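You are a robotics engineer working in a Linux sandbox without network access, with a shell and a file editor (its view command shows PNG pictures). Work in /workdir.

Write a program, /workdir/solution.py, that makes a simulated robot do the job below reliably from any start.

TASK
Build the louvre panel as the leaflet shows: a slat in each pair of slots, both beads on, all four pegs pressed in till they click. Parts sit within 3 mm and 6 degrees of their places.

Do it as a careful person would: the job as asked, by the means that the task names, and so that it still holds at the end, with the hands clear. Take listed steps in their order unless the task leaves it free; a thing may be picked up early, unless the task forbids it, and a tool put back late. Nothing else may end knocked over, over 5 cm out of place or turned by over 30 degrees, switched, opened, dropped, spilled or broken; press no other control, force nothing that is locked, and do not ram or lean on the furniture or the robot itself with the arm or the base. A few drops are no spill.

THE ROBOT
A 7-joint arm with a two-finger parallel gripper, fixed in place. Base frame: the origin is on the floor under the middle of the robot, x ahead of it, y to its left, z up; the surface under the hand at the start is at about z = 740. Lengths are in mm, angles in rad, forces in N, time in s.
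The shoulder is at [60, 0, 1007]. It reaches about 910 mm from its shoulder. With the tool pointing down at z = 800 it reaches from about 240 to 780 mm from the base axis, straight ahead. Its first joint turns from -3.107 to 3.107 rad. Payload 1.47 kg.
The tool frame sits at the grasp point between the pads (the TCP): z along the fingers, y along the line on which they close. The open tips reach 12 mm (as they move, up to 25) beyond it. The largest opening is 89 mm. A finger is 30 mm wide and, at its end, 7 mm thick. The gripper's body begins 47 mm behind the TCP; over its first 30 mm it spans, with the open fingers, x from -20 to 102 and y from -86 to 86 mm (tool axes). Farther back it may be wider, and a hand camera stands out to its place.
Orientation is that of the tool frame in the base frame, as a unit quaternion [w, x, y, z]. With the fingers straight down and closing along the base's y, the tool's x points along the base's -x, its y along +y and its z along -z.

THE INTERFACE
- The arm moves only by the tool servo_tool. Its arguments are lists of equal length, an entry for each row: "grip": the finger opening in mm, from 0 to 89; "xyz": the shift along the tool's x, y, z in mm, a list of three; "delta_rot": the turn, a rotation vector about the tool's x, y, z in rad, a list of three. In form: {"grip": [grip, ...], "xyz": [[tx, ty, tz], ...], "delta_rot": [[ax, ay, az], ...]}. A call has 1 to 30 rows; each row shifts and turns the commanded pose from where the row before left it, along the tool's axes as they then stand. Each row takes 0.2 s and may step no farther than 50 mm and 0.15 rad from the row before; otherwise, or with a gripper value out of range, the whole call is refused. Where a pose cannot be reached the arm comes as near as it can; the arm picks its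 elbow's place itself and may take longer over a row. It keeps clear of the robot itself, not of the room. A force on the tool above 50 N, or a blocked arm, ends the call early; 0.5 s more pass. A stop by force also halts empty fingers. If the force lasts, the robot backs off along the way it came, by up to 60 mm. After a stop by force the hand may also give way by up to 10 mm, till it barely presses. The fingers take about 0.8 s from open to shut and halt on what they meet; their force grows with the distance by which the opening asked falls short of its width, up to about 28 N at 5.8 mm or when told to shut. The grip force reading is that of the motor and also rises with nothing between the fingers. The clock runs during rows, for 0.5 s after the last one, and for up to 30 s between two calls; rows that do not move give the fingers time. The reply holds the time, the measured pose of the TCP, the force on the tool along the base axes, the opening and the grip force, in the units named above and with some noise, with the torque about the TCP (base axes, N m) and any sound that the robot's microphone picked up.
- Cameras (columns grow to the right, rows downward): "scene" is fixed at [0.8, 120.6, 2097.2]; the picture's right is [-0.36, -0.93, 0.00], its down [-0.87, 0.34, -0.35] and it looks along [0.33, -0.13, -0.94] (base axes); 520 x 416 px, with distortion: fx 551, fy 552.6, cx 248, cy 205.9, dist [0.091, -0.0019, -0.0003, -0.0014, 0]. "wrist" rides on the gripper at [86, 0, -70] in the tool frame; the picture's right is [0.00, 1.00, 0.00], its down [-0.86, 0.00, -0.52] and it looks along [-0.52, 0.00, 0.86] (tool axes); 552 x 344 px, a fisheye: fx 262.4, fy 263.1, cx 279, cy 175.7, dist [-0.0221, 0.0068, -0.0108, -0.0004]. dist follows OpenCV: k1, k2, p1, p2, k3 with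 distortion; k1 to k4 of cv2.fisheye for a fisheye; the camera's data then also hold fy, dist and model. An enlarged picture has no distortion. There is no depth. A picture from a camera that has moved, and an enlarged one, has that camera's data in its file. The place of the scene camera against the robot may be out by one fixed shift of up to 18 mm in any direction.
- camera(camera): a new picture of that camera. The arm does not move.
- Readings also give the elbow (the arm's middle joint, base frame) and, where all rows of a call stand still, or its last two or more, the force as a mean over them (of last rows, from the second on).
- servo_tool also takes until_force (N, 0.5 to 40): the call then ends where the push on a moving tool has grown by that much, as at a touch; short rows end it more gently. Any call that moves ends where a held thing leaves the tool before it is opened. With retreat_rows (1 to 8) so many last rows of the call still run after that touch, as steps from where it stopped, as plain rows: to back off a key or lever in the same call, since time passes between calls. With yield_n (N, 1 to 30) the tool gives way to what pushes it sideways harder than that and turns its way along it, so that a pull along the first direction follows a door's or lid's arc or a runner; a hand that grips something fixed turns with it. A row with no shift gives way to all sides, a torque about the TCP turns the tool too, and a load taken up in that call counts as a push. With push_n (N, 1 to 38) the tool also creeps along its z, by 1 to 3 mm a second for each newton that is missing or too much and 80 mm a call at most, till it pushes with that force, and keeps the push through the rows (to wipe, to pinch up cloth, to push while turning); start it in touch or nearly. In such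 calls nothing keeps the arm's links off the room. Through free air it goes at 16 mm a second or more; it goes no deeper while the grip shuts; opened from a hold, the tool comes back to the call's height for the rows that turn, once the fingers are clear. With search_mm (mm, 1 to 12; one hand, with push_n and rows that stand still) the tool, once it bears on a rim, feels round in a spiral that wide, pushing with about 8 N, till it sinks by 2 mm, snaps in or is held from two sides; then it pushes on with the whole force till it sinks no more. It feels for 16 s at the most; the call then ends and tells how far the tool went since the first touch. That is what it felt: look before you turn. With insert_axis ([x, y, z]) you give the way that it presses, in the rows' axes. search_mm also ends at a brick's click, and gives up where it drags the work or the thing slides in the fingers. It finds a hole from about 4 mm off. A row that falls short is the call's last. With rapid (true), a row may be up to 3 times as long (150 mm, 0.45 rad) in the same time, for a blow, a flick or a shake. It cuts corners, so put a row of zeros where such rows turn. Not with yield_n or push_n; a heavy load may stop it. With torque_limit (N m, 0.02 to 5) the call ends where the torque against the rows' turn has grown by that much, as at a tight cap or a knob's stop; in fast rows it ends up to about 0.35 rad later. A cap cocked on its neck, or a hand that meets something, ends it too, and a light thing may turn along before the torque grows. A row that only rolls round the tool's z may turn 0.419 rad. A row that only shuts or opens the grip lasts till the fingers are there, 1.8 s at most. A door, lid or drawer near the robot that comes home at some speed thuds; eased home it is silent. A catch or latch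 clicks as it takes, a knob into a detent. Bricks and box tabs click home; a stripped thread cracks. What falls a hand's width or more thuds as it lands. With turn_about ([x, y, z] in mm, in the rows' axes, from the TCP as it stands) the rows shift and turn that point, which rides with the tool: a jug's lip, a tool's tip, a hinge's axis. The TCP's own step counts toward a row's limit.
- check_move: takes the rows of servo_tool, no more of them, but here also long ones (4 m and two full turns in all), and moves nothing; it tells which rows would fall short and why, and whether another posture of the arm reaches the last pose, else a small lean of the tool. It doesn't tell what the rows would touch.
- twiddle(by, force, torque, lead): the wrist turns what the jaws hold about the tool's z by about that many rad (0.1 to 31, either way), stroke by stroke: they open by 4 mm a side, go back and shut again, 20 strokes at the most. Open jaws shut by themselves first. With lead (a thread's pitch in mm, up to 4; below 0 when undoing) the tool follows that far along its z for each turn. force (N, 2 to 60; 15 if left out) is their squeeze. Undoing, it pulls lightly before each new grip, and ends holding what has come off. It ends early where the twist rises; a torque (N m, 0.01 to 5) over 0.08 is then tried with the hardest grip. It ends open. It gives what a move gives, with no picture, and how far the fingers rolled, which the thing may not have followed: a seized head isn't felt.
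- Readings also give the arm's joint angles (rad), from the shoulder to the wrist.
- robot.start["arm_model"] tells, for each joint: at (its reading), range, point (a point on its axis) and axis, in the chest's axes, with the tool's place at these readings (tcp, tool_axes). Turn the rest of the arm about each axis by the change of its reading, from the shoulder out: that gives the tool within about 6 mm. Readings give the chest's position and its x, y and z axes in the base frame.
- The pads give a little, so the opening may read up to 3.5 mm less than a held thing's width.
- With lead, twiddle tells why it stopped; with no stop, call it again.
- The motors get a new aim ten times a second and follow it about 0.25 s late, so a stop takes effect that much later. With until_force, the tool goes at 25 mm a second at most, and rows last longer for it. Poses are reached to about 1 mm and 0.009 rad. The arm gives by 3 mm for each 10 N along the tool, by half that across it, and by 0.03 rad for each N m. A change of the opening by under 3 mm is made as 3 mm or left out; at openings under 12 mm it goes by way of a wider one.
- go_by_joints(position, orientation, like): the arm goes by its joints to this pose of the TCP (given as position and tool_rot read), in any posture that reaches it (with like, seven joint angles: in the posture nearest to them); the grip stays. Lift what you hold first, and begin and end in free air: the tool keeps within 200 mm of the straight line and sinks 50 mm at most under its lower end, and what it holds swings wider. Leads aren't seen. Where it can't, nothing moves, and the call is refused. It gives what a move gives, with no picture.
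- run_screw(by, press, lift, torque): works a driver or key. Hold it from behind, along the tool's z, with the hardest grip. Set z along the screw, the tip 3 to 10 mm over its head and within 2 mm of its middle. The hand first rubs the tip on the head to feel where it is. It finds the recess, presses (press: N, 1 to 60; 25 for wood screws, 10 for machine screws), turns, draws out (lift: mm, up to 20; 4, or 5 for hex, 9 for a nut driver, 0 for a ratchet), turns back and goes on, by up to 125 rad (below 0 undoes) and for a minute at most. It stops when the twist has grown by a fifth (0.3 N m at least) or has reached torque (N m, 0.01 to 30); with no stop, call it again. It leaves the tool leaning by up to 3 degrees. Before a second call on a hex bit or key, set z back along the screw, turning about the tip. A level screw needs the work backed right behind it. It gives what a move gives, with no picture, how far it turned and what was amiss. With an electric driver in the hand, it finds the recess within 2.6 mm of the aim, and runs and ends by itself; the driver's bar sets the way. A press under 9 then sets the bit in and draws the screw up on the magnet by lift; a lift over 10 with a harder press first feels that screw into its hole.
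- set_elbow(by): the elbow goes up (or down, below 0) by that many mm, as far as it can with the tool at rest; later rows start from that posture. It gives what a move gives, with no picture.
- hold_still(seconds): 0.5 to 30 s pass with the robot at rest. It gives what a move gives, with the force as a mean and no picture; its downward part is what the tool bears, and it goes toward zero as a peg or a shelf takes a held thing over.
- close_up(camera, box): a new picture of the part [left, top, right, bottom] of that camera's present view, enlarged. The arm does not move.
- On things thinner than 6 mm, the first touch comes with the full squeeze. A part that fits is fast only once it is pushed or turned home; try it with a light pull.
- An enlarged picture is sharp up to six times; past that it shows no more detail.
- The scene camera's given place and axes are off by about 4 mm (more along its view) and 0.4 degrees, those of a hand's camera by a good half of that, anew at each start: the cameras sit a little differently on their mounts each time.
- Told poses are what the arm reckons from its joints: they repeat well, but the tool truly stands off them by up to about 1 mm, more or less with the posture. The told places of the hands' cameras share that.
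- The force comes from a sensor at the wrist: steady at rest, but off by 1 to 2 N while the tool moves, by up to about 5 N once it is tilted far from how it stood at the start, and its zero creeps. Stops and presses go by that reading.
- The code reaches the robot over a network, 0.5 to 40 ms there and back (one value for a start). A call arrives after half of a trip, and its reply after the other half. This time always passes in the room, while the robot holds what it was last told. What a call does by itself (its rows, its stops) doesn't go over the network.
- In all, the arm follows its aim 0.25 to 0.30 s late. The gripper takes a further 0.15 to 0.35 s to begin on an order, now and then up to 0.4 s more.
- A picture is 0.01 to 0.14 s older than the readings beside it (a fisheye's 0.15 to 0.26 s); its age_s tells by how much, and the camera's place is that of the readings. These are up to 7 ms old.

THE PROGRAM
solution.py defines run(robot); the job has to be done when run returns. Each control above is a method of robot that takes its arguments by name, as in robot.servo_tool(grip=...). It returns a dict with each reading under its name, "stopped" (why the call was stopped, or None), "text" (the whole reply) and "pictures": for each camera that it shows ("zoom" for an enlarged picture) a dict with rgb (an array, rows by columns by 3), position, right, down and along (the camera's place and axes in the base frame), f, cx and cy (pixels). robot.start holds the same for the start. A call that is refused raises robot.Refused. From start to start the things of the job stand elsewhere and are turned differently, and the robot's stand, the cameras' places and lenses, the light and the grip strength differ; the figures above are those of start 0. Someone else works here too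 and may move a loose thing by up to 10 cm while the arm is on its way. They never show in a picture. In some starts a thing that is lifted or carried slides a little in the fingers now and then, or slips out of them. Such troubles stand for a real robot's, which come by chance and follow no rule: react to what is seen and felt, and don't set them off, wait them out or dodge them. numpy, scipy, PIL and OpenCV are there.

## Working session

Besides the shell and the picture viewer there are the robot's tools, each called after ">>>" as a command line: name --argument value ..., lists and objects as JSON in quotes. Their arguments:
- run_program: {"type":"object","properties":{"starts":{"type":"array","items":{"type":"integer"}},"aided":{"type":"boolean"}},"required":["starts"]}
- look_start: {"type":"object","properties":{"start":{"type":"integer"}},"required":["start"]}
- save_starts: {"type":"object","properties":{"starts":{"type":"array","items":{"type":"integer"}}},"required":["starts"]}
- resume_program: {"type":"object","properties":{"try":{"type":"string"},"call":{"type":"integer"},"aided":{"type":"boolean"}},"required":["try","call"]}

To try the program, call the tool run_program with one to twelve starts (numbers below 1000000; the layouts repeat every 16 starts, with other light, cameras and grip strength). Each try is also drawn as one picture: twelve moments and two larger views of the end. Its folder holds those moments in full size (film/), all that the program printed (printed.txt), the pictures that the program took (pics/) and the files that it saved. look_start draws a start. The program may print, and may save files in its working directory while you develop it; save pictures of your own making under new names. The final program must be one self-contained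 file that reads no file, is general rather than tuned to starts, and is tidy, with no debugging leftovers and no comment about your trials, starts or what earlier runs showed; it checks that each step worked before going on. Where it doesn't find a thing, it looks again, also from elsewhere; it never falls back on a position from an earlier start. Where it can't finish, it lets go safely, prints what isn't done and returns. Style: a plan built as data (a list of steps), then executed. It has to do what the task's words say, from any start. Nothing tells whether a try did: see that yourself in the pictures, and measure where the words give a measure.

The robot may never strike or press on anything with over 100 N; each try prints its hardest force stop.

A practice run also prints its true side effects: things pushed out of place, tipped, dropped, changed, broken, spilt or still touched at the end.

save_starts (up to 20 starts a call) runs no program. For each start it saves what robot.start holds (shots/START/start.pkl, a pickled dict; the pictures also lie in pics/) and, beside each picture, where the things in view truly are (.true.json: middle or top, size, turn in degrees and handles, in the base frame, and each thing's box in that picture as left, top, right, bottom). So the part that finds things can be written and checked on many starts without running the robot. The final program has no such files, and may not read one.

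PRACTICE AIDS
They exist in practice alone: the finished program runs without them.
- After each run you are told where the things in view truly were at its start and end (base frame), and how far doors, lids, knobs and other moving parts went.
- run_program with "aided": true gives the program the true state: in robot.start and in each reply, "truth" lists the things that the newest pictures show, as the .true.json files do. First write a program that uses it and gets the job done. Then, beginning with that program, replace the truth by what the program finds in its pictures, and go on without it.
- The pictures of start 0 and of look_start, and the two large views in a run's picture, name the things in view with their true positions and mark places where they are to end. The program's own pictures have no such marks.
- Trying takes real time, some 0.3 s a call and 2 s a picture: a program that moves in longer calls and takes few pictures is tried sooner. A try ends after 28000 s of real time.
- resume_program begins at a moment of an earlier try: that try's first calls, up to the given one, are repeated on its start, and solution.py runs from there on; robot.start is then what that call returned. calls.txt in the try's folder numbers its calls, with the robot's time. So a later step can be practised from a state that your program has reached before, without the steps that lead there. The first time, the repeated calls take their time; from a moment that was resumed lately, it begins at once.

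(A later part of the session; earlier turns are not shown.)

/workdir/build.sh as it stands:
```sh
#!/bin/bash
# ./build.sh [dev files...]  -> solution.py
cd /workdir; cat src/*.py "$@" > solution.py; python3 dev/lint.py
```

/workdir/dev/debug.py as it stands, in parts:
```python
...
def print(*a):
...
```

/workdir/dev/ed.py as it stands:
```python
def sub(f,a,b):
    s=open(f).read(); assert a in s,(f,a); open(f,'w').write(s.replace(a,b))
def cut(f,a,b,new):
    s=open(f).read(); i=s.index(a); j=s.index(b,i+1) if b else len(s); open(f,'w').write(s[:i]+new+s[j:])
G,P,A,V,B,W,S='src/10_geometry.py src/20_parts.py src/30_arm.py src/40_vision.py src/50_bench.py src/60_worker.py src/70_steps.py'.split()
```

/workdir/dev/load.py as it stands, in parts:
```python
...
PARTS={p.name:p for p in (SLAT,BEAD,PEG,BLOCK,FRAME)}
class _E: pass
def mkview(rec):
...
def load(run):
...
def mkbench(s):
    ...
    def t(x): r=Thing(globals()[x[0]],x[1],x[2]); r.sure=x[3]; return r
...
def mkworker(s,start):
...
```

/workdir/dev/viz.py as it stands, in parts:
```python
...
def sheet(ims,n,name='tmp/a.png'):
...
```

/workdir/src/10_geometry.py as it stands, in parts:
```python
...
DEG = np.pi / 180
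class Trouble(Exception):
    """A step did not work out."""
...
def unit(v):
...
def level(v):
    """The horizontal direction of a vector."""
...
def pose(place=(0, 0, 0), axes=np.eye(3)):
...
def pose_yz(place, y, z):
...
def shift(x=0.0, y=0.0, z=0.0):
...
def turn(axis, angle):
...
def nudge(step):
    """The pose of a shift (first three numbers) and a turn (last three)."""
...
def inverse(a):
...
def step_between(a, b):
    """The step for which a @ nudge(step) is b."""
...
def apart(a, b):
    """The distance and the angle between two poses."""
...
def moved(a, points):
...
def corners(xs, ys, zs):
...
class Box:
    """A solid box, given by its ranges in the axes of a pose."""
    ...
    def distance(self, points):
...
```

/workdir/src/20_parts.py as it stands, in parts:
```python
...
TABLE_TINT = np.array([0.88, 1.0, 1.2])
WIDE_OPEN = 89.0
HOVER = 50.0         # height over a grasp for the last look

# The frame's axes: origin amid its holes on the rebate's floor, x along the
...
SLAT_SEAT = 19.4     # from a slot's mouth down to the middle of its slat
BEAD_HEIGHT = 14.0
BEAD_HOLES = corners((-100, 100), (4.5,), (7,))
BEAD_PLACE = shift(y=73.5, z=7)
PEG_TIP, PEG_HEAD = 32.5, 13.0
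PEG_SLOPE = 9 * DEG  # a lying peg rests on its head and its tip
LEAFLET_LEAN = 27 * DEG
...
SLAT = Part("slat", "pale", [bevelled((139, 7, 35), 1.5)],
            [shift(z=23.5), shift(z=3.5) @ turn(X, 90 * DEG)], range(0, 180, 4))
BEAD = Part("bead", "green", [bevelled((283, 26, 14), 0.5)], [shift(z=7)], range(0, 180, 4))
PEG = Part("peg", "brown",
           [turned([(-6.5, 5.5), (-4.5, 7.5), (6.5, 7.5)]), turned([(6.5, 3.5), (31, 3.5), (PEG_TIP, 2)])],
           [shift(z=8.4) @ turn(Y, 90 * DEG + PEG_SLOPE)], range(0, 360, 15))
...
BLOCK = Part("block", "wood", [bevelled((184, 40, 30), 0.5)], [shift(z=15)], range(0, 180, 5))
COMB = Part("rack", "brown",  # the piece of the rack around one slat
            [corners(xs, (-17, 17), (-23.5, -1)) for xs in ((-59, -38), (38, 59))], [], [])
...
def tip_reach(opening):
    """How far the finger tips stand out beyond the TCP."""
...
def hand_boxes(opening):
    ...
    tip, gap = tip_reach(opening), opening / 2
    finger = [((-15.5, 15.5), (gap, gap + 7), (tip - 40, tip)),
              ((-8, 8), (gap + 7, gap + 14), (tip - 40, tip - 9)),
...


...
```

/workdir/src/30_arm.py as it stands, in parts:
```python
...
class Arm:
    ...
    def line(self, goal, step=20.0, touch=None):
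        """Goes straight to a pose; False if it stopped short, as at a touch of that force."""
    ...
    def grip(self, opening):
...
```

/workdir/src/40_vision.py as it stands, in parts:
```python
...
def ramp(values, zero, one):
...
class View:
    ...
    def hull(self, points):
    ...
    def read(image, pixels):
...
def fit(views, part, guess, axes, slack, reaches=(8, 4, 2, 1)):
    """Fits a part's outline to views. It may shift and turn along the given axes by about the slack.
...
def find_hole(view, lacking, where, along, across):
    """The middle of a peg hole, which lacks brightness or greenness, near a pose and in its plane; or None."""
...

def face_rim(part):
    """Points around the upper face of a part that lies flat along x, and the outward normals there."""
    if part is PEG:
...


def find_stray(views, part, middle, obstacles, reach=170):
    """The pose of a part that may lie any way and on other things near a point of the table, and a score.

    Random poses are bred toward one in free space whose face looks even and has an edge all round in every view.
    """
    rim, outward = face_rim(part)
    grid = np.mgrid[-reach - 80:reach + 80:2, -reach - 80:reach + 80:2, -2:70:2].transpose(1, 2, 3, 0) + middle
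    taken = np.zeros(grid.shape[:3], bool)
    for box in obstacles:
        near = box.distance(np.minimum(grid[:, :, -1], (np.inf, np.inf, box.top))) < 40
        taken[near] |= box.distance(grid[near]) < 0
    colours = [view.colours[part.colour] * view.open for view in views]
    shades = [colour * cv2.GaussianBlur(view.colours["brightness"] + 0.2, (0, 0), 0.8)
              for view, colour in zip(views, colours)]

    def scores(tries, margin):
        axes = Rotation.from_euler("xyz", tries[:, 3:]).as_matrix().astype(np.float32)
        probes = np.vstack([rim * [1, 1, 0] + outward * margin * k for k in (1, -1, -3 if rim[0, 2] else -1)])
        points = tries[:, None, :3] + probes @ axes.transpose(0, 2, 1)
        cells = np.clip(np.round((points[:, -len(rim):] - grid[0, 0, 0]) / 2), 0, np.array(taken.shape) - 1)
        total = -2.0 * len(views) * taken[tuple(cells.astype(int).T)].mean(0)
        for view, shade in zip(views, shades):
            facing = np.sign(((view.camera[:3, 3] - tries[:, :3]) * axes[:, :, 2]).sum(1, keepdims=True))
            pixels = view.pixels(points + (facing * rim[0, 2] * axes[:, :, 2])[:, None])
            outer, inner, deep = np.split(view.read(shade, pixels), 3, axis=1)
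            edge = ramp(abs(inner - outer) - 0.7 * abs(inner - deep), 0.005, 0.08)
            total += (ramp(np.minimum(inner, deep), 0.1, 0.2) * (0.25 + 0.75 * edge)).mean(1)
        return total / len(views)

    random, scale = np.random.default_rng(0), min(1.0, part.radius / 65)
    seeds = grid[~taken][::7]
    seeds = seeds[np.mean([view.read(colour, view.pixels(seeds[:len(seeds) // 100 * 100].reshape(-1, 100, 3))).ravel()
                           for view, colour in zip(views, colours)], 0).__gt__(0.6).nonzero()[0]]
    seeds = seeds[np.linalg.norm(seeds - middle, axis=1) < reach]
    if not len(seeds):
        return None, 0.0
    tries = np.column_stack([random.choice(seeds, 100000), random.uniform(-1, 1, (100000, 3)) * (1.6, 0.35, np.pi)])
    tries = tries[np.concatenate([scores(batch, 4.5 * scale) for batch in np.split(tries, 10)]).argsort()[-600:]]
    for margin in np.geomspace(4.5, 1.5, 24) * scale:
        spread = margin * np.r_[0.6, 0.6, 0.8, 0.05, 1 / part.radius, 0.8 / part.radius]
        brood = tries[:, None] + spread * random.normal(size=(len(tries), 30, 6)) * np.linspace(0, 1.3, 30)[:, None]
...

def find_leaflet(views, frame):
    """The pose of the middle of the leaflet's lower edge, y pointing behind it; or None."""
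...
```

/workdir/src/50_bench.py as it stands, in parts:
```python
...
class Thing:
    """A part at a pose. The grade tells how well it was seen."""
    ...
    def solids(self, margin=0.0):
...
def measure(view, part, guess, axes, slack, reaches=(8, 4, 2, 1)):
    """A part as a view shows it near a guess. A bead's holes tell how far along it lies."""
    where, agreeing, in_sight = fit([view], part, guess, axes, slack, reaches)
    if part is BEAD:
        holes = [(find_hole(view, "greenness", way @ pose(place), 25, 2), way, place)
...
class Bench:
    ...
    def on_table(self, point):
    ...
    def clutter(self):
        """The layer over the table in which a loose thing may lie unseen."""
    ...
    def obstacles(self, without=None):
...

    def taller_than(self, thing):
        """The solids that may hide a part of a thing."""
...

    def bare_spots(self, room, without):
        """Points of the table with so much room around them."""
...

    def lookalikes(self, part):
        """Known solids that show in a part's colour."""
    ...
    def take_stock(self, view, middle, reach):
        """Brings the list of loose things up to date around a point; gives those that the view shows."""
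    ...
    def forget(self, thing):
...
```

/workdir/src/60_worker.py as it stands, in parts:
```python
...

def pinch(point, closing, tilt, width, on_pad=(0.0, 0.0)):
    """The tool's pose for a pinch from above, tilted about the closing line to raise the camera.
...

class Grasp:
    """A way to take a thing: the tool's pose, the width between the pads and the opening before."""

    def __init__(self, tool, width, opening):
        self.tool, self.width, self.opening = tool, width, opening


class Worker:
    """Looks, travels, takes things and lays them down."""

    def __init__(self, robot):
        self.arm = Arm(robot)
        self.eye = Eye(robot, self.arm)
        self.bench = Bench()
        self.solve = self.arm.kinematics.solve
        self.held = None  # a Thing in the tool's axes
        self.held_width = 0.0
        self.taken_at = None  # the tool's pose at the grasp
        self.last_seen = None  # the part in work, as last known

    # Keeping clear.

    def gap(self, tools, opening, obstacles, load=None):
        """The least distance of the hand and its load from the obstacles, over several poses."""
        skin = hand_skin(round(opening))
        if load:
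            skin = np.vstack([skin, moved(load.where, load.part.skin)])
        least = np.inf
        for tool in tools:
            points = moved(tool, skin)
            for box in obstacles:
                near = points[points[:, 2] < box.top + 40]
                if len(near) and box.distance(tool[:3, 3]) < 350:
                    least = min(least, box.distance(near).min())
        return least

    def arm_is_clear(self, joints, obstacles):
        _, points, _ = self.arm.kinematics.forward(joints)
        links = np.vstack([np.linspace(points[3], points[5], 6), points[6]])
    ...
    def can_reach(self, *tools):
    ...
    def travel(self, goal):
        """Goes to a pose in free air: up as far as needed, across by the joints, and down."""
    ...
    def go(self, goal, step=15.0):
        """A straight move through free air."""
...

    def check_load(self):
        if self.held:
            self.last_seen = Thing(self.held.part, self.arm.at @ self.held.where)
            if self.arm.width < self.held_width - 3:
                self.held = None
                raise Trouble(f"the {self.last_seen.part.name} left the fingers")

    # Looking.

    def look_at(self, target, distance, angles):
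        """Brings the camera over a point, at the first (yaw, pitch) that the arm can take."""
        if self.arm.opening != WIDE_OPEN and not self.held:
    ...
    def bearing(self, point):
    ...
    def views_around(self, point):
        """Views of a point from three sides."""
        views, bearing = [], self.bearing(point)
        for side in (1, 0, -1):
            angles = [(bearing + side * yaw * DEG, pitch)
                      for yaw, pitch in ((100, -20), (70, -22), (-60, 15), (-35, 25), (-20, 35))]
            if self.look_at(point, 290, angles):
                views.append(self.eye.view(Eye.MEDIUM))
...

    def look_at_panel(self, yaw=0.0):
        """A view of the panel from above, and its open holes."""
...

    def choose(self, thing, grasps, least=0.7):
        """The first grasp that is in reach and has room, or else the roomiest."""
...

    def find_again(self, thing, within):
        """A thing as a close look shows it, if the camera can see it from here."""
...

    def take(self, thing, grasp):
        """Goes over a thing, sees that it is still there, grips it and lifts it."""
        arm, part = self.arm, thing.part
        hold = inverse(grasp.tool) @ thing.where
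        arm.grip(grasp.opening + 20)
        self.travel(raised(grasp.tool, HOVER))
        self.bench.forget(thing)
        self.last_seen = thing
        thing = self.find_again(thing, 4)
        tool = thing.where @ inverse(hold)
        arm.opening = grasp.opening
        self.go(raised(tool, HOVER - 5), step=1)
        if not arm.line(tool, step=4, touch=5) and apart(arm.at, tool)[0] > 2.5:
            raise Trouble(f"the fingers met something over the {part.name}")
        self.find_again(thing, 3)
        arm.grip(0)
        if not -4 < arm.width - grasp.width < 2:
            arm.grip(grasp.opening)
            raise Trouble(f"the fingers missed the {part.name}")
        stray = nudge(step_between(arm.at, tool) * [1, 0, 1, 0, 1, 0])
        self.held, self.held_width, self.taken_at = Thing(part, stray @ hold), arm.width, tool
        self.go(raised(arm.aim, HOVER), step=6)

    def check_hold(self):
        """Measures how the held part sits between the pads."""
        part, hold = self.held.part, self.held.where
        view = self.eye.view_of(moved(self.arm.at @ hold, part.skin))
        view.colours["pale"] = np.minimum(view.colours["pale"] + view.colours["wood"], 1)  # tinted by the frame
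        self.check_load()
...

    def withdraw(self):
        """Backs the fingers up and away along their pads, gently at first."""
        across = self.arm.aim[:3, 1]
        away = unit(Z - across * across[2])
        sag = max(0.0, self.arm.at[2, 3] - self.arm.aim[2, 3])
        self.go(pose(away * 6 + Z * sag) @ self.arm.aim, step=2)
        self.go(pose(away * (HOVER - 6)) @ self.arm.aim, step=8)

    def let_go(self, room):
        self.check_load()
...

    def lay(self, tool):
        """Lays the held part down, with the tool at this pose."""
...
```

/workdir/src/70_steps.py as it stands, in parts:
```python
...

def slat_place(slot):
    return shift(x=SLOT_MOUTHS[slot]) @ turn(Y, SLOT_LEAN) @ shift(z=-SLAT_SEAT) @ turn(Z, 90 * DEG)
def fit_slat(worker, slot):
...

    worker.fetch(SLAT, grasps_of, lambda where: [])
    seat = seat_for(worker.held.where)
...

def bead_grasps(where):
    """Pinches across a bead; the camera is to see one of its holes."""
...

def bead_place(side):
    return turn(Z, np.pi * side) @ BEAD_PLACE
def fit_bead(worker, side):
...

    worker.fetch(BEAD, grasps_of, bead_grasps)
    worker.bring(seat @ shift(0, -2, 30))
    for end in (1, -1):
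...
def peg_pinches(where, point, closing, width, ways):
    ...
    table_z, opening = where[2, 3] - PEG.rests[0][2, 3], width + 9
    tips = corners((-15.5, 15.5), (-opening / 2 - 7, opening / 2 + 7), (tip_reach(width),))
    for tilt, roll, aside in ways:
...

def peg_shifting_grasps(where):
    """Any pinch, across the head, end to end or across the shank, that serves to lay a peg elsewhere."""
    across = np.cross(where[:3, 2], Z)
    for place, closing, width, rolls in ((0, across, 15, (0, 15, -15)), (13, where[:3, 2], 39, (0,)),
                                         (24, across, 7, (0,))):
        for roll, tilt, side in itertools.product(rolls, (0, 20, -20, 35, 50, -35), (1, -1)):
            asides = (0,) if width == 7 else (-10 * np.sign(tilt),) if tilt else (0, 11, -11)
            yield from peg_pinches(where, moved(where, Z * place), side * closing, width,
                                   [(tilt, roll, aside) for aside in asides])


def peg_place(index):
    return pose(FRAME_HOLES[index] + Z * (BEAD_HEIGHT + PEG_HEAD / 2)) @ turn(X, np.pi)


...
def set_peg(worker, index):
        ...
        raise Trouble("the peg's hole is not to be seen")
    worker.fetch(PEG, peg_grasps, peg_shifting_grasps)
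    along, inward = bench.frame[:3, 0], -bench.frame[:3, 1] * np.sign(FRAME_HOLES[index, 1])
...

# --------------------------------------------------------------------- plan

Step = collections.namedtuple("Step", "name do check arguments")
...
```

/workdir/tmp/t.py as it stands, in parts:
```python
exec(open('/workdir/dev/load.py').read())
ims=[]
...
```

View /workdir/tmp/a.png

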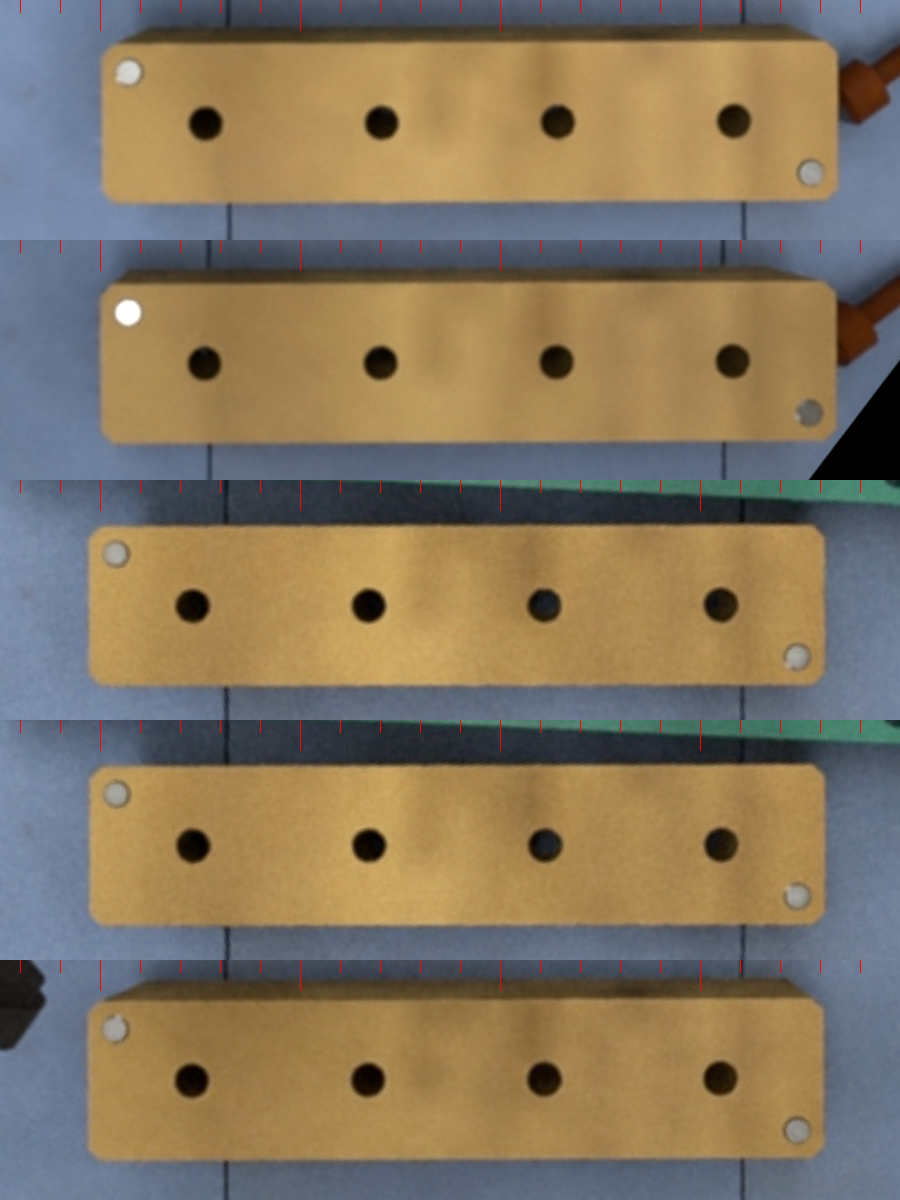

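```bash
cd /workdir && cat > tmp/e.py <<'EOF'
exec(open('dev/ed.py').read())
cut(V,'def face_rim','def find_leaflet','''def find_stray(views, part, middle, obstacles, reach=170):
    """The pose of a slat or bead that may lie any way and on other things near a point of the table, and a score.

    Random poses are bred toward one in free space whose face looks even and has an edge all round in every view.
    """
    flat = turn(X, 90 * DEG * (part is SLAT))
    length, width, thickness = moved(flat, part.vertices).max(0)
    sides = corners(np.linspace(-0.85, 0.85, 6), (-1, 1), (0,))
    rim = np.vstack([sides, corners((-1, 1), (-0.5, 0.5), (0,))])
    rim, outward = rim * (length, width, 0), np.trunc(rim)
    extent = reach + length
    grid = np.mgrid[-extent:extent:2, -extent:extent:2, -2:70:2].transpose(1, 2, 3, 0) + middle
    taken = np.zeros(grid.shape[:3], bool)
    for box in obstacles:
        near = box.distance(np.minimum(grid[:, :, -1], (np.inf, np.inf, box.top))) < 40
        taken[near] |= box.distance(grid[near]) < 0
    colours = [view.colours[part.colour] * view.open for view in views]
    shades = [colour * cv2.GaussianBlur(view.colours["brightness"] + 0.2, (0, 0), 0.8)
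              for view, colour in zip(views, colours)]

    def scores(tries, margin):
        axes = Rotation.from_euler("xyz", tries[:, 3:]).as_matrix()
        probes = np.vstack([rim + outward * margin * k for k in (1, -1, -3)])
        points = tries[:, None, :3] + probes @ axes.transpose(0, 2, 1)
        cells = np.clip(np.round((points[:, -len(rim):] - grid[0, 0, 0]) / 2), 0, np.array(taken.shape) - 1)
        total = -2.0 * len(views) * taken[tuple(cells.astype(int).T)].mean(0)
        for view, shade in zip(views, shades):
            facing = np.sign(((view.camera[:3, 3] - tries[:, :3]) * axes[:, :, 2]).sum(1, keepdims=True))
            pixels = view.pixels(points + (facing * (thickness - 1.5) * axes[:, :, 2])[:, None])
            outer, inner, deep = np.split(view.read(shade, pixels), 3, axis=1)
            edge = ramp(abs(inner - outer) - 0.7 * abs(inner - deep), 0.005, 0.08)
            total += (ramp(np.minimum(inner, deep), 0.1, 0.2) * (0.25 + 0.75 * edge)).mean(1)
        return total / len(views)

    coarse = grid[::2, ::2, ::2]
    coloured = np.mean([view.read(colour, view.pixels(coarse)) for view, colour in zip(views, colours)], 0) > 0.6
    seeds = coarse[coloured & ~taken[::2, ::2, ::2] & (np.linalg.norm(coarse - middle, axis=-1) < reach)]
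    if not len(seeds):
        return None, 0.0
    random = np.random.default_rng(len(seeds))
    tries = np.column_stack([random.choice(seeds, 100000), random.uniform(-1, 1, (100000, 3)) * (1.6, 0.35, np.pi)])
    tries = tries[np.concatenate([scores(batch, 4.5) for batch in np.split(tries, 10)]).argsort()[-600:]]
    for margin in np.geomspace(4.5, 1.5, 24):
        spread = margin * np.r_[0.6, 0.6, 0.8, 0.05, 1 / length, 0.8 / length]
        brood = tries[:, None] + spread * random.normal(size=(len(tries), 30, 6)) * np.linspace(0, 1.3, 30)[:, None]
        marks = scores(brood.reshape(-1, 6), margin).reshape(brood.shape[:2])
        best = marks.max(1).argsort()[len(tries) // 8:]
        tries = brood[best, marks[best].argmax(1)]
    return pose(tries[-1, :3], Rotation.from_euler("xyz", tries[-1, 3:]).as_matrix()) @ flat, marks.max()


''')
sub(P,"BEAD_PLACE = shift","BLOCK_HOLES = corners((-66, -22, 22, 66), (0,), (15,))\nBEAD_PLACE = shift")
sub(P,"""BLOCK_HOLES = corners((-66, -22, 22, 66), (0,), (15,))
BEAD_PLACE = shift(y=73.5, z=7)
""","""BEAD_PLACE = shift(y=73.5, z=7)
BLOCK_HOLES = corners((-66, -22, 22, 66), (0,), (15,))
""")
sub(B,'''A bead's holes tell how far along it lies."""
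    where, agreeing, in_sight = fit([view], part, guess, axes, slack, reaches)
''','''Holes tell how far along a bead or the block lies."""
    where, agreeing, in_sight = fit([view], part, guess, axes, slack, reaches)
    if part is BLOCK:
        holes = [(find_hole(view, "brightness", where @ pose(place), 12, 5), place) for place in BLOCK_HOLES]
        offsets = [hole - moved(where, place) for hole, place in holes if hole is not None]
        where = pose(np.median(offsets or [np.zeros(3)], 0)) @ where
''')
EOF
python3 tmp/e.py
cat > dev/strays.py <<'EOF'
exec(open('/workdir/dev/load.py').read())
cases=pickle.load(open('tmp/drops.pkl','rb')); ims=[]; out={}
for i,(run,s,recs) in enumerate(cases):
    if s['part'] not in sys.argv[1]: continue
    b=mkbench(s); vs=[mkview(r) for r in recs]; part=PARTS[s['part']]; t0=time.time()
    w,sc=find_stray(vs,part,b.on_table(s['point']),b.obstacles())
    if w is None: print(i,'none'); continue
    out[i]=w; t1=time.time()
    w2,sc2=find_stray(vs,part,b.on_table(s['point']),b.obstacles()+[Box(w,*(part.ranges[0]+[-12,12]))])
    mid=w[:3,3]; tr=[x for v in vs for x in v.truth if x['name'].endswith(part.name)]
    x=min(tr,key=lambda x:np.linalg.norm(mid-x['centre'])) if tr else dict(centre=mid,tilt=None)
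    print(i,run[-8:],part.name,'score %.2f (next %.2f)'%(sc,sc2),'at',moved(inverse(b.frame),mid).round(),'err',w[:3,:3].T@(x['centre']-mid),'tilt %.0f'%(np.arccos(abs(w[2,2]))/DEG),x['tilt'],'pitch %.0f'%(np.arcsin(w[2,0])/DEG),'%.1fs'%(t1-t0))
    for v in vs[:2]:
        im=(np.clip(v.rgb,0,1)*255).astype(np.uint8)[:,:,::-1].copy()
        for so in part.solids: cv2.polylines(im,[(v.hull(moved(w,so))*16).astype(np.int32)],True,(0,0,255),1,cv2.LINE_AA,4)
        p=v.pixels(mid); S=int(part.radius*3.2+30); im=cv2.resize(cv2.getRectSubPix(im,(S,S),tuple(map(float,p))),(170,170),interpolation=cv2.INTER_AREA); cv2.putText(im,str(i),(3,14),0,.5,(0,255,255)); ims.append(im)
sheet(ims,8); pickle.dump(out,open('tmp/strays.pkl','wb'))
EOF
python3 dev/strays.py slat,bead
```

```text
0 _start16 slat score 1.00 (next 0.58) at [-140.    7.    7.] err [-0.27 -0.21 -0.06] tilt 89 102 pitch 0 2.6s
1 _start16 slat score 1.00 (next 1.00) at [-139.    8.    7.] err [-0.52  0.54 -0.46] tilt 77 102 pitch -1 2.5s
2 _start16 slat score 0.90 (next 0.73) at [-58.  16.   5.] err [ 0.7   0.66 -1.7 ] tilt 25 21 pitch -17 2.5s
3 _start16 bead score 0.98 (next 0.52) at [219.  76. -14.] err [0.89 0.07 0.06] tilt 6 3 pitch 1 2.8s
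4 _start16 bead score 0.94 (next 0.76) at [303. -17. -23.] err [ 0.77  0.08 -1.9 ] tilt 14 16 pitch -0 3.0s
6 _start19 slat score 1.00 (next 0.63) at [-279.   12.  -11.] err [-1.27 -2.7  -0.67] tilt 89 90 pitch -1 2.6s
7 _start19 slat score 1.00 (next 1.00) at [-202.   12.  -23.] err [ 0.95 -1.5  -2.7 ] tilt 66 67 pitch 2 2.6s
8 _start19 slat score 1.00 (next 0.89) at [-201.   23.  -12.] err [-1.33 -1.68 -1.39] tilt 85 88 pitch -4 2.5s
9 _start19 slat score 1.00 (next 0.51) at [ 12.   9. -13.] err [-1.22  0.47  1.82] tilt 88 89 pitch -18 2.6s
10 _start19 bead score 0.85 (next 0.43) at [224. -18. -26.] err [ 0.82  0.29 -1.86] tilt 3 0 pitch 0 3.0s
11 _start19 bead score 1.00 (next 0.55) at [245.  29. -12.] err [ 1.42  0.97 -1.29] tilt 5 0 pitch 0 2.9s
14 _start22 slat score 0.89 (next 0.67) at [-245.    5.    1.] err [ 0.22  0.24 -4.78] tilt 49 40 pitch -1 2.5s
15 _start22 slat score 0.86 (next 0.53) at [-72.  17.  -3.] err [0.43 2.89 0.89] tilt 65 59 pitch -18 2.5s
16 _start22 slat score 0.90 (next 0.72) at [-258.    9.   -4.] err [1.24 0.95 5.4 ] tilt 52 39 pitch 0 2.6s
17 _start22 bead score 0.85 (next 0.40) at [100.  90.  11.] err [ 0.68 -0.62  0.89] tilt 2 0 pitch 1 3.1s
18 _start22 bead score 0.60 (next 0.61) at [ 88. 111.   7.] err [1.53 0.38 1.52] tilt 15 14 pitch -15 3.0s
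21 _start26 slat score 0.97 (next 0.55) at [-114.   14.   -1.] err [ 0.16  0.24 -1.5 ] tilt 55 56 pitch 18 2.5s
22 _start26 slat score 1.00 (next 0.96) at [ -8.  14. -11.] err [-0.39  0.24 -0.79] tilt 86 89 pitch -16 2.5s
23 _start26 slat score 1.00 (next 1.00) at [ -7.  14. -11.] err [-0.66  0.21  0.18] tilt 88 89 pitch -16 2.6s
24 _start26 slat score 1.00 (next 0.79) at [-300.   -1.  -11.] err [-0.82 -2.32  0.85] tilt 88 90 pitch 1 2.5s
25 _start26 bead score 1.00 (next 0.61) at [  58. -157.  -27.] err [ 0.56 -0.48 -0.52] tilt 4 180 pitch 0 3.0s
26 _start26 bead score 1.00 (next 0.47) at [253. -62. -27.] err [ 2.65 -1.52 -0.39] tilt 5 0 pitch 0 2.9s
```

View /workdir/tmp/a.png

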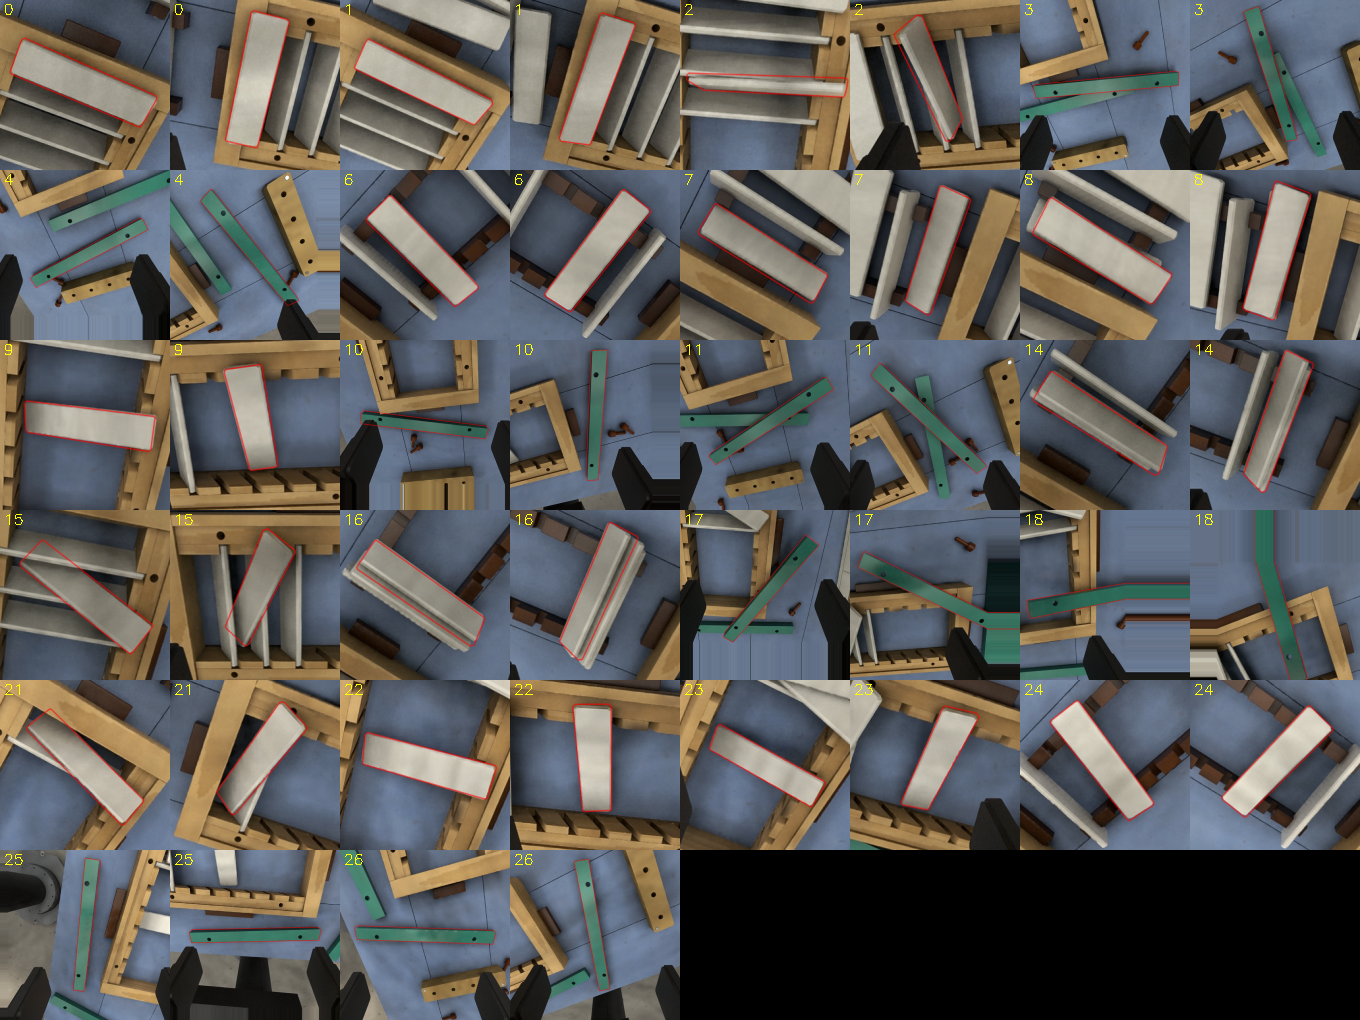

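```bash
cd /workdir && cp -r src tmp/src_before_stray && cat > tmp/e.py <<'EOF'
exec(open('dev/ed.py').read())
cut(W,'def pinch(','class Worker','''class Grasp:
    """A way to take a thing: the tool's pose, the width between the pads and the opening before."""

    def __init__(self, tool, width, opening):
        self.tool, self.width, self.opening = tool, width, opening


def pinch(point, closing, tilt, width, on_pad=(0.0, 0.0)):
    """The tool's pose for a pinch from above, tilted about the closing line to raise the camera.

    The point comes to lie on the pads at on_pad: so far along the tool's x and so far behind the tips.
    """
    upright = pose_yz(point, level(closing), -Z)
    return upright @ turn(Y, tilt) @ shift(-on_pad[0], 0, on_pad[1] - tip_reach(width))


def bar_grasps(part, where, closing, rooms, depths, tilts, alongs):
    """Pinches that close along an axis of a slat or bead, however it lies."""
    half = part.vertices.max(0)
    width = 2 * half @ closing
    for room, depth, tilt, along, side, end in itertools.product(rooms, depths, tilts, alongs, (1, -1), (1, -1)):
        inward = np.cross(end * X, side * closing)
        sunk = depth - half @ abs(inward) - PAD_HALF * abs(np.sin(tilt * DEG))
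        tool = where @ pose_yz(0, side * closing, inward) @ shift(along, 0, sunk) @ turn(Y, tilt * DEG)
        if tool[2, 2] < -0.45:
            yield Grasp(tool @ shift(z=-tip_reach(width)), width, width + room)


def raised(where, height):
    return shift(z=height) @ where


def backed(tool, distance):
    """The tool's pose so far up along the plane of its pads."""
    return pose(distance * unit(Z - tool[:3, 1] * tool[2, 1])) @ tool


''')
sub(P,"WIDE_OPEN = 89.0\n","WIDE_OPEN = 89.0\nPAD_HALF = 15.5      # half the width of a finger\n")
sub(P,"((-15.5, 15.5), (gap","((-PAD_HALF, PAD_HALF), (gap")
sub(S,"corners((-15.5, 15.5),","corners((-PAD_HALF, PAD_HALF),")
sub(W,'''        self.taken_at = None  # the tool's pose at the grasp
        self.last_seen = None  # the part in work, as last known
''','''        self.taken_from = None  # the held part's pose at the grasp
        self.last_seen = None  # the part in work, as last known
        self.missing = []  # parts that went astray, each with the points to look for it at
        self.blocked = []  # poses of the tool that it could not get to
''')
cut(W,'    def check_load','    # Looking.','''    def check_load(self):
        if self.held:
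            before, now = self.last_seen, Thing(self.held.part, self.arm.at @ self.held.where)
            self.last_seen = now
            if self.arm.width < self.held_width - 3:
                stretches = 1 + int(np.linalg.norm(now.place - before.place) / 180)
                self.missing.append((now.part, np.linspace(before.place, now.place, 2 * stretches + 1)[1::2]))
                self.held = self.last_seen = None
                raise Trouble(f"the {now.part.name} left the fingers")

''')
cut(W,'    def look_at_panel','    def look_at_panel','') if False else None
sub(W,'''    def look_at_panel(''','''    def search(self, part, point):
        """Takes stock around a point from three sides. Gives a part that lies there in no usual way, or None."""
        bench = self.bench
        for is_last in (False, True):
            views, known = self.views_around(point), list(bench.loose)
            seen = [thing for view in views for thing in bench.take_stock(view, point, 230)]
            if part is PEG or len(views) < 2:
                break
            places = [thing.place for thing in known + seen if thing.sure]
            for thing in seen:
                thing.sure &= sum(np.linalg.norm(thing.place - place) < 3 for place in places) > (thing.part is part)
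            where, score = find_stray(views, part, bench.on_table(point), bench.obstacles())
            print('stray found', score, where)
            if score < 0.55:
                break
            if is_last or np.linalg.norm((where[:3, 3] - point)[:2]) < 40:
                return Thing(part, where) if score > 0.78 else None
            point = where[:3, 3]
        return None

    def look_at_panel(''')
sub(W,'''        views, bearing = [], self.bearing(point)
''','''        views, bearing, target = [], self.bearing(point), self.bench.on_table(point) + Z * 20
''')
sub(W,"            if self.look_at(point, 290, angles):","            if self.look_at(target, 290, angles):")
cut(W,'    def choose(','    def find_again','''    def usable(self, thing, grasps, least=0.7):
        """Yields the grasps that are in reach and have room, the tight ones last."""
        table, *others = self.bench.obstacles(without=thing)
        tight = []
        for grasp in grasps:
            way = [backed(grasp.tool, distance) for distance in (0, 12, 25, HOVER)]
            if any(np.abs((tool - grasp.tool) @ [0, 0, 25, 1]).max() < 4 for tool in self.blocked):
                continue
            if self.gap(way[:1], grasp.width, [table]) < 0.3 or self.gap(way[:1], grasp.opening, others) < least:
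                continue
            room = self.gap(way, grasp.opening, others)
            if room > least and self.can_reach(way[0], way[-1]):
                if room > 3:
                    yield grasp
                else:
                    tight.append((room, grasp))
        yield from (grasp for _, grasp in sorted(tight, key=lambda pair: -pair[0]))

''')
cut(W,'    def take(','    def check_hold','''    def take(self, thing, grasp):
        """Goes over a thing, sees that it is still there, grips it and lifts it."""
        arm, part = self.arm, thing.part
        hold, is_resting = inverse(grasp.tool) @ thing.where, self.bench.is_resting(thing, 0.5)
        arm.grip(grasp.opening + 20)
        self.travel(backed(grasp.tool, HOVER))
        self.bench.forget(thing)
        self.last_seen = thing
        if is_resting:
            thing = self.find_again(thing, 4)
        tool = thing.where @ inverse(hold)
        arm.opening = grasp.opening
        self.go(backed(tool, HOVER - 5), step=1)
        if not arm.line(tool, step=4, touch=5) and apart(arm.at, tool)[0] > 2.5:
            self.blocked.append(grasp.tool)
            raise Trouble(f"the fingers met something over the {part.name}")
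        if is_resting:
            self.find_again(thing, 3)
        arm.grip(0)
        if not -4 < arm.width - grasp.width < 2:
            arm.grip(grasp.opening)
            raise Trouble(f"the fingers missed the {part.name}")
        offset = nudge(step_between(arm.at, tool) * [1, 0, 1, 0, 1, 0])
        self.held, self.held_width = Thing(part, offset @ hold), arm.width
        self.taken_from, self.blocked = thing.where, []
        self.go(backed(arm.aim, HOVER), step=6)

''')
cut(W,'    def withdraw(','    def let_go','''    def withdraw(self):
        """Backs the fingers up and away along their pads, gently at first."""
        sag = max(0.0, self.arm.at[2, 3] - self.arm.aim[2, 3])
        self.go(raised(backed(self.arm.aim, 6), sag), step=2)
        self.go(backed(self.arm.aim, HOVER - 6), step=8)

''')
cut(W,'    def lay(',None,'''    def lay(self, where):
        """Lays the held part down at a pose, feeling to either side if it stops short; gives it as it lies."""
        self.travel(backed(self.tool_at(where), HOVER))
        for aside in (0, 2, -2, 4, -4):
            tool = self.tool_at(pose(aside * where[:3, 1] * [1, 1, 0]) @ where)
            if aside:
                self.go(raised(tool, self.arm.at[2, 3] - tool[2, 3] + 8), step=3)
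            self.arm.line(tool, step=2, touch=4)
            if self.arm.at[2, 3] - tool[2, 3] < 8:
                break
        self.let_go(10)
        thing, self.last_seen = Thing(self.last_seen.part, self.last_seen.where, 2.0), None
        self.bench.loose.append(thing)
        return thing

    def recover(self):
        """After a trouble: frees the hand and puts back what it holds."""
        if self.gap([self.arm.at], self.arm.width, [self.bench.clutter()], self.held) < 20:
            self.withdraw()
        if self.held:
            self.lay(self.taken_from)

    def move(self, thing, grasps, places):
        """Takes a thing by one of these grasps to one of these poses. Gives it as it then lies, or None."""
        grasps = list(itertools.islice(self.usable(thing, grasps), 8))
        for where in places if grasps else ():
            for grasp in grasps:
                if any(self.usable(thing, [Grasp(raised(where @ inverse(thing.where) @ grasp.tool, 4),
                                                 grasp.width, grasp.width + 10)])):
                    self.take(thing, grasp)
                    return self.lay(where)
        return None

    def bare_places(self, thing):
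        """Yields poses in which a thing lies flat on bare table, the nearest first."""
        spots = self.bench.bare_spots(thing.part.radius + 25, thing)
        spots = spots[np.abs(np.linalg.norm((spots - self.arm.kinematics.shoulder)[:, :2], axis=1) - 470) < 140]
        rest = thing.part.rests[-1]
        up = rest[2, :3] * np.copysign(1, rest[2, :3] @ thing.where[2, :3])
        flat = pose(axes=Rotation.align_vectors([Z], [thing.where[:3, :3] @ up])[0].as_matrix() @ thing.where[:3, :3])
        for _ in range(8):
            if not len(spots):
                break
            nearest = spots[np.linalg.norm(spots - thing.place, axis=1).argmin()]
            spots = spots[np.linalg.norm(spots - nearest, axis=1) > 70]
            for yaw in sorted(range(-180, 180, 30), key=abs):
                yield pose(nearest + rest[:3, 3]) @ turn(Z, yaw * DEG) @ flat

    def fetch(self, part, grasps_of, rearrange):
        """Takes up a loose part by one of these grasps. One that they do not fit is first rearranged."""
        for _ in range(4):
            for thing in self.sightings(part):
                for grasp in self.usable(thing, grasps_of(thing.where)):
                    return self.take(thing, grasp)
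                if rearrange(thing):
                    break
            else:
                break
        raise Trouble(f"no {part.name} is to be had")

    def move_clear(self, thing, grasps, next_grasps_of):
        """Moves a thing by one of these grasps to a place where those others have ample room."""
        places = (where for where in self.bare_places(thing) if any(self.usable(thing, next_grasps_of(where), 6)))
        return self.move(thing, grasps, places)


''')
sub(B,'''    def taller_than(''','''    def is_resting(self, thing, within):
        """Whether all of a thing is as high over the table as in one of its usual ways to rest."""
        heights = np.sort(moved(thing.where, thing.part.vertices)[:, 2]) - self.table_z
        return any(np.abs(heights - np.sort(moved(rest, thing.part.vertices)[:, 2])).max() < within
                   for rest in thing.part.rests)

    def rack_places(self, without):
        """The poses of a slat in the rack's empty slots, those with the most room first."""
        slats = [thing.place for thing in self.loose if thing.part is SLAT and thing.sure and thing is not without]

        def room(where):
            return min((np.linalg.norm(where[:3, 3] - place) for place in slats), default=np.inf)

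        slots = [thing.where for thing in self.fixed if thing.part is COMB and room(thing.where) > 20]
        return [where @ turn(Z, yaw) @ turn(X, roll) for where in sorted(slots, key=room, reverse=True)
                for yaw in (0, np.pi) for roll in (0, np.pi)]

    def taller_than(''')
cut(S,'def slat_place','def slat_place','') if False else None
sub(S,'''def slat_place(slot):''','''def stand_slat(worker, slat):
    """Gets a slat that lies flat into the rack: by its edges on end into one comb, then by its faces into both."""
    bench = worker.bench

    def grasps_of(where, tilts=(45, -45, 35, -35)):
        return bar_grasps(SLAT, where, Z, (10,), (6.2,), tilts, (0, -20, 20))

    if abs(slat.where[2, 1]) < 0.9:
        return None
    on_end = [raised(where @ shift(x=comb) @ turn(Y, 90 * DEG), 52)
              for where in bench.rack_places(slat) for comb in (COMB_OFFSET, -COMB_OFFSET)]
    standing = worker.move(slat, grasps_of(slat.where), on_end)
    if not standing:
        return worker.move_clear(slat, grasps_of(slat.where, (0, 20, -20)), grasps_of)
    grasps = bar_grasps(SLAT, standing.where, Y, (40,), (20,), (45, -45, 35, -35), (0,))
    return worker.move(standing, grasps, bench.rack_places(standing))


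def slat_place(slot):''')
sub(S,"worker.fetch(SLAT, grasps_of, lambda where: [])","worker.fetch(SLAT, grasps_of, lambda slat: stand_slat(worker, slat))")
cut(S,'def bead_grasps','def bead_place','''def bead_grasps(where, alongs=(25, 45, 10, 65, -10, -40)):
    """Pinches across a bead; the camera is to see one of its holes."""
    return bar_grasps(BEAD, where, Y, (10,), (8,), (0, 15, 30), alongs)


''')
sub(S,"    worker.fetch(BEAD, grasps_of, bead_grasps)\n","""    def move_clear(bead):
        return worker.move_clear(bead, bead_grasps(bead.where, (25, 65, -40, 90, -90, 105, -105, 125, -125)), grasps_of)

    worker.fetch(BEAD, grasps_of, move_clear)
""")
cut(S,'def peg_shifting_grasps','def peg_place','''def peg_shifting_grasps(where):
    """Any pinch, across the head, end to end or across the shank, that serves to lay a peg elsewhere."""
    across = np.cross(where[:3, 2], Z)
    for place, closing, width, rolls in ((0, across, 15, (0, 15, -15)), (13, where[:3, 2], 39, (0,)),
                                         (24, across, 7, (0, 8, -8, 15, -15))):
        for roll, tilt, side in itertools.product(rolls, (0, 20, -20, 35, 50, -35), (1, -1)):
            ways = [(tilt, roll, aside) for aside in ((-10 * np.sign(tilt),) if tilt else (0, 11, -11))]
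            for grasp in peg_pinches(where, moved(where, Z * place), side * closing, width, ways):
                head = moved(inverse(grasp.tool) @ where, PEG.solids[0])
                if width > 7 or np.abs(head[:, 0]).min() > PAD_HALF:
                    yield grasp


''')
sub(S,"    worker.fetch(PEG, peg_grasps, peg_shifting_grasps)","    worker.fetch(PEG, peg_grasps, lambda peg: worker.move_clear(peg, peg_shifting_grasps(peg.where), peg_grasps))")
sub(S,'''# --------------------------------------------------------------------- plan
''','''# ------------------------------------------------------ parts that went astray

def retrieve(worker, stray):
    """Puts a slat or bead that lies any way back into the rack or flat on the table."""
    part, alongs, tilts = stray.part, stray.part.radius * np.array([0, 0.3, -0.3, 0.6, -0.6, 0.8, -0.8]), (0, 20, -20)
    by_faces = bar_grasps(part, stray.where, Y, (18, 10), (12, 8), tilts, alongs)
    if part is BEAD:
        return worker.move(stray, by_faces, worker.bare_places(stray))
    by_edges = bar_grasps(part, stray.where, Z, (14, 7), (9, 6), tilts, alongs)
    return (worker.move(stray, by_faces, worker.bench.rack_places(stray))
            or worker.move(stray, by_edges, worker.bare_places(stray)))


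def gather(worker):
    """Looks for the parts that went astray. One that cannot be gripped yet stays on the list."""
    bench = worker.bench
    for _ in list(worker.missing):
        part, points = worker.missing[0]
        bench.loose = [thing for thing in bench.loose
                       if bench.is_resting(thing, 5) or np.linalg.norm(thing.place - points[0]) > 1]
        stray = next(filter(None, (worker.search(part, point) for point in points)), None)
        del worker.missing[0]
        if stray:
            bench.loose.append(stray)
            if not bench.is_resting(stray, 3) and not retrieve(worker, stray):
                worker.missing.append((part, [stray.place]))


# --------------------------------------------------------------------- plan
''')
sub(P,"BEAD_HEIGHT = 14.0","COMB_OFFSET = 48.0   # from the rack's middle line to either comb\nBEAD_HEIGHT = 14.0")
EOF
python3 tmp/e.py; ./build.sh dev/debug.py
cat > tmp/t.py <<'EOF'
exec(open('/workdir/dev/load.py').read())
cases=pickle.load(open('tmp/drops.pkl','rb')); found=pickle.load(open('tmp/strays.pkl','rb'))
for i,wh in found.items():
    run,s,recs=cases[i]; w=mkworker(s,int(run.split('start')[-1].split('/')[0])); part=PARTS[s['part']]; st=Thing(part,wh); w.bench.loose.append(st); log=[]
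    def take(t,g): w.bench.forget(t); w._t=t; h=inverse(t.where)@g.tool; log.append('w%d/%d al%.0f dn%.0f'%(g.width,g.opening,moved(h,Z*24)[0],np.arccos(-g.tool[2,2])/DEG))
    def lay(where): t=Thing(w._t.part,where,2.); w.bench.loose.append(t); log.append('->%s'%moved(inverse(w.bench.frame),t.place).round().astype(int)); return t
    w.take,w.lay=take,lay; t0=time.time()
    r=retrieve(w,st)
    if r and part is SLAT and abs(r.where[2,1])>0.9: r=stand_slat(w,r)
    print(i,part.name,'rest' if w.bench.is_resting(st,3) else '',bool(r),' '.join(log),'%.1fs'%(time.time()-t0))
EOF
python3 tmp/t.py
```

```text
unused def gather
0 slat  True w35/49 al57 dn20 ->[-524 -106  -32] w35/45 al20 dn45 ->[-430  -50   40] w7/47 al-0 dn55 ->[-398   -3  -12] 1.3s
1 slat  True w35/49 al-43 dn13 ->[-524 -106  -32] w35/45 al-0 dn45 ->[-430  -50   40] w7/47 al-0 dn55 ->[-398   -3  -12] 0.7s
2 slat  True w7/25 al0 dn25 ->[-430   -2  -12] 0.1s
3 bead  False  0.3s
4 bead  False  0.1s
6 slat  False  0.6s
7 slat  False  0.1s
8 slat  False  0.4s
9 slat  False  0.2s
10 bead  False  0.2s
11 bead  False  0.1s
14 slat  False  0.8s
15 slat  True w7/17 al-43 dn60 ->[-334   -1  -12] 0.2s
16 slat  False  0.8s
17 bead  False  0.1s
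18 bead  False  0.2s
21 slat  True w7/25 al57 dn55 ->[-302   -4  -11] 0.2s
22 slat  False  0.3s
23 slat  False  0.3s
24 slat  False  0.2s
25 bead  False  0.1s
26 bead  False  0.1s
```

```bash
cd /workdir && cat > tmp/e.py <<'EOF'
exec(open('dev/ed.py').read())
cut(B,'    def bare_spots','    def lookalikes','''    def taken_spots(self, without):
        """The points of the table's plane that are not known to be bare table."""
        points = self.grid + Z * self.table_z
        return points[~self.is_table | (np.min([box.distance(points) for box in self.obstacles(without)[1:]], 0) < 8)]

''')
cut(W,'    def bare_places','    def fetch','''    def bare_places(self, thing):
        """Yields poses in which a thing lies flat on bare table, the nearest first."""
        taken = cKDTree(self.bench.taken_spots(thing))
        spots = self.bench.grid + Z * self.bench.table_z
        reach = np.linalg.norm((spots - self.arm.kinematics.shoulder)[:, :2], axis=1)
        spots = spots[(taken.query(spots)[0] > 55) & (reach > 310) & (reach < 640)]
        rest = thing.part.rests[-1]
        up = rest[2, :3] * np.copysign(1, rest[2, :3] @ thing.where[2, :3])
        flat = pose(axes=Rotation.align_vectors([Z], [thing.where[:3, :3] @ up])[0].as_matrix() @ thing.where[:3, :3])
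        while len(spots):
            nearest = spots[np.linalg.norm(spots - thing.place, axis=1).argmin()]
            spots = spots[np.linalg.norm(spots - nearest, axis=1) > 50]
            for yaw in sorted(range(-180, 180, 20), key=abs):
                where = pose(nearest + rest[:3, 3]) @ turn(Z, yaw * DEG) @ flat
                if taken.query(moved(where, thing.part.skin))[0].min() > 32:
                    yield where

''')
EOF
python3 tmp/e.py; ./build.sh dev/debug.py; python3 tmp/t.py
```

```text
unused def gather
0 slat  True w35/49 al57 dn20 ->[-154  152  -32] w35/45 al-0 dn45 ->[-430  -50   40] w7/47 al-0 dn55 ->[-398   -3  -12] 1.3s
1 slat  True w35/49 al-43 dn13 ->[-154  152  -32] w35/45 al-0 dn45 ->[-430  -50   40] w7/47 al-0 dn55 ->[-398   -3  -12] 0.8s
2 slat  True w7/25 al0 dn25 ->[-430   -2  -12] 0.1s
3 bead  True w26/44 al-0 dn6 ->[-308 -163  -28] 0.3s
4 bead  True w26/44 al-0 dn14 ->[-308 -163  -28] 0.2s
6 slat  True w35/42 al-21 dn1 ->[-268 -125  -32] w35/45 al-0 dn45 ->[-302  -49   40] w7/47 al-1 dn45 ->[-302   -1  -12] 0.9s
7 slat  False  0.1s
8 slat  False  0.4s
9 slat  True w35/49 al-0 dn18 ->[ 38 172 -32] w35/45 al-0 dn45 ->[-430  -48   40] w7/47 al-0 dn55 ->[-398   -1  -12] 0.5s
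10 bead  True w26/44 al-43 dn3 ->[205 157 -28] 0.2s
11 bead  True w26/44 al-0 dn5 ->[251 145 -28] 0.1s
14 slat  False  0.8s
15 slat  True w7/17 al-43 dn60 ->[-334   -1  -12] 0.2s
16 slat  True w35/49 al0 dn38 ->[-239  139  -32] w35/45 al20 dn45 ->[-430  -49   40] w7/47 al-0 dn55 ->[-430   -1  -12] 1.3s
17 bead  True w26/44 al0 dn2 ->[-29 170 -28] 0.2s
18 bead  True w26/44 al43 dn15 ->[-29 170 -28] 0.3s
21 slat  True w7/25 al57 dn55 ->[-302   -4  -11] 0.2s
22 slat  True w35/49 al-0 dn17 ->[-190 -154  -31] w35/45 al0 dn45 ->[-302   44   41] w7/47 al1 dn45 ->[-302   -4  -11] 0.7s
23 slat  True w35/49 al-0 dn16 ->[-190 -154  -31] w35/45 al0 dn45 ->[-334   44   41] w7/47 al1 dn45 ->[-334   -4  -11] 0.6s
24 slat  True w35/49 al-0 dn2 ->[-369 -118  -31] w35/45 al-20 dn35 ->[-334   44   41] w7/47 al1 dn45 ->[-334   -4  -11] 0.6s
25 bead  True w26/44 al-0 dn4 ->[-310 -165  -28] 0.2s
26 bead  True w26/44 al-0 dn5 ->[-280 -166  -28] 0.2s
```

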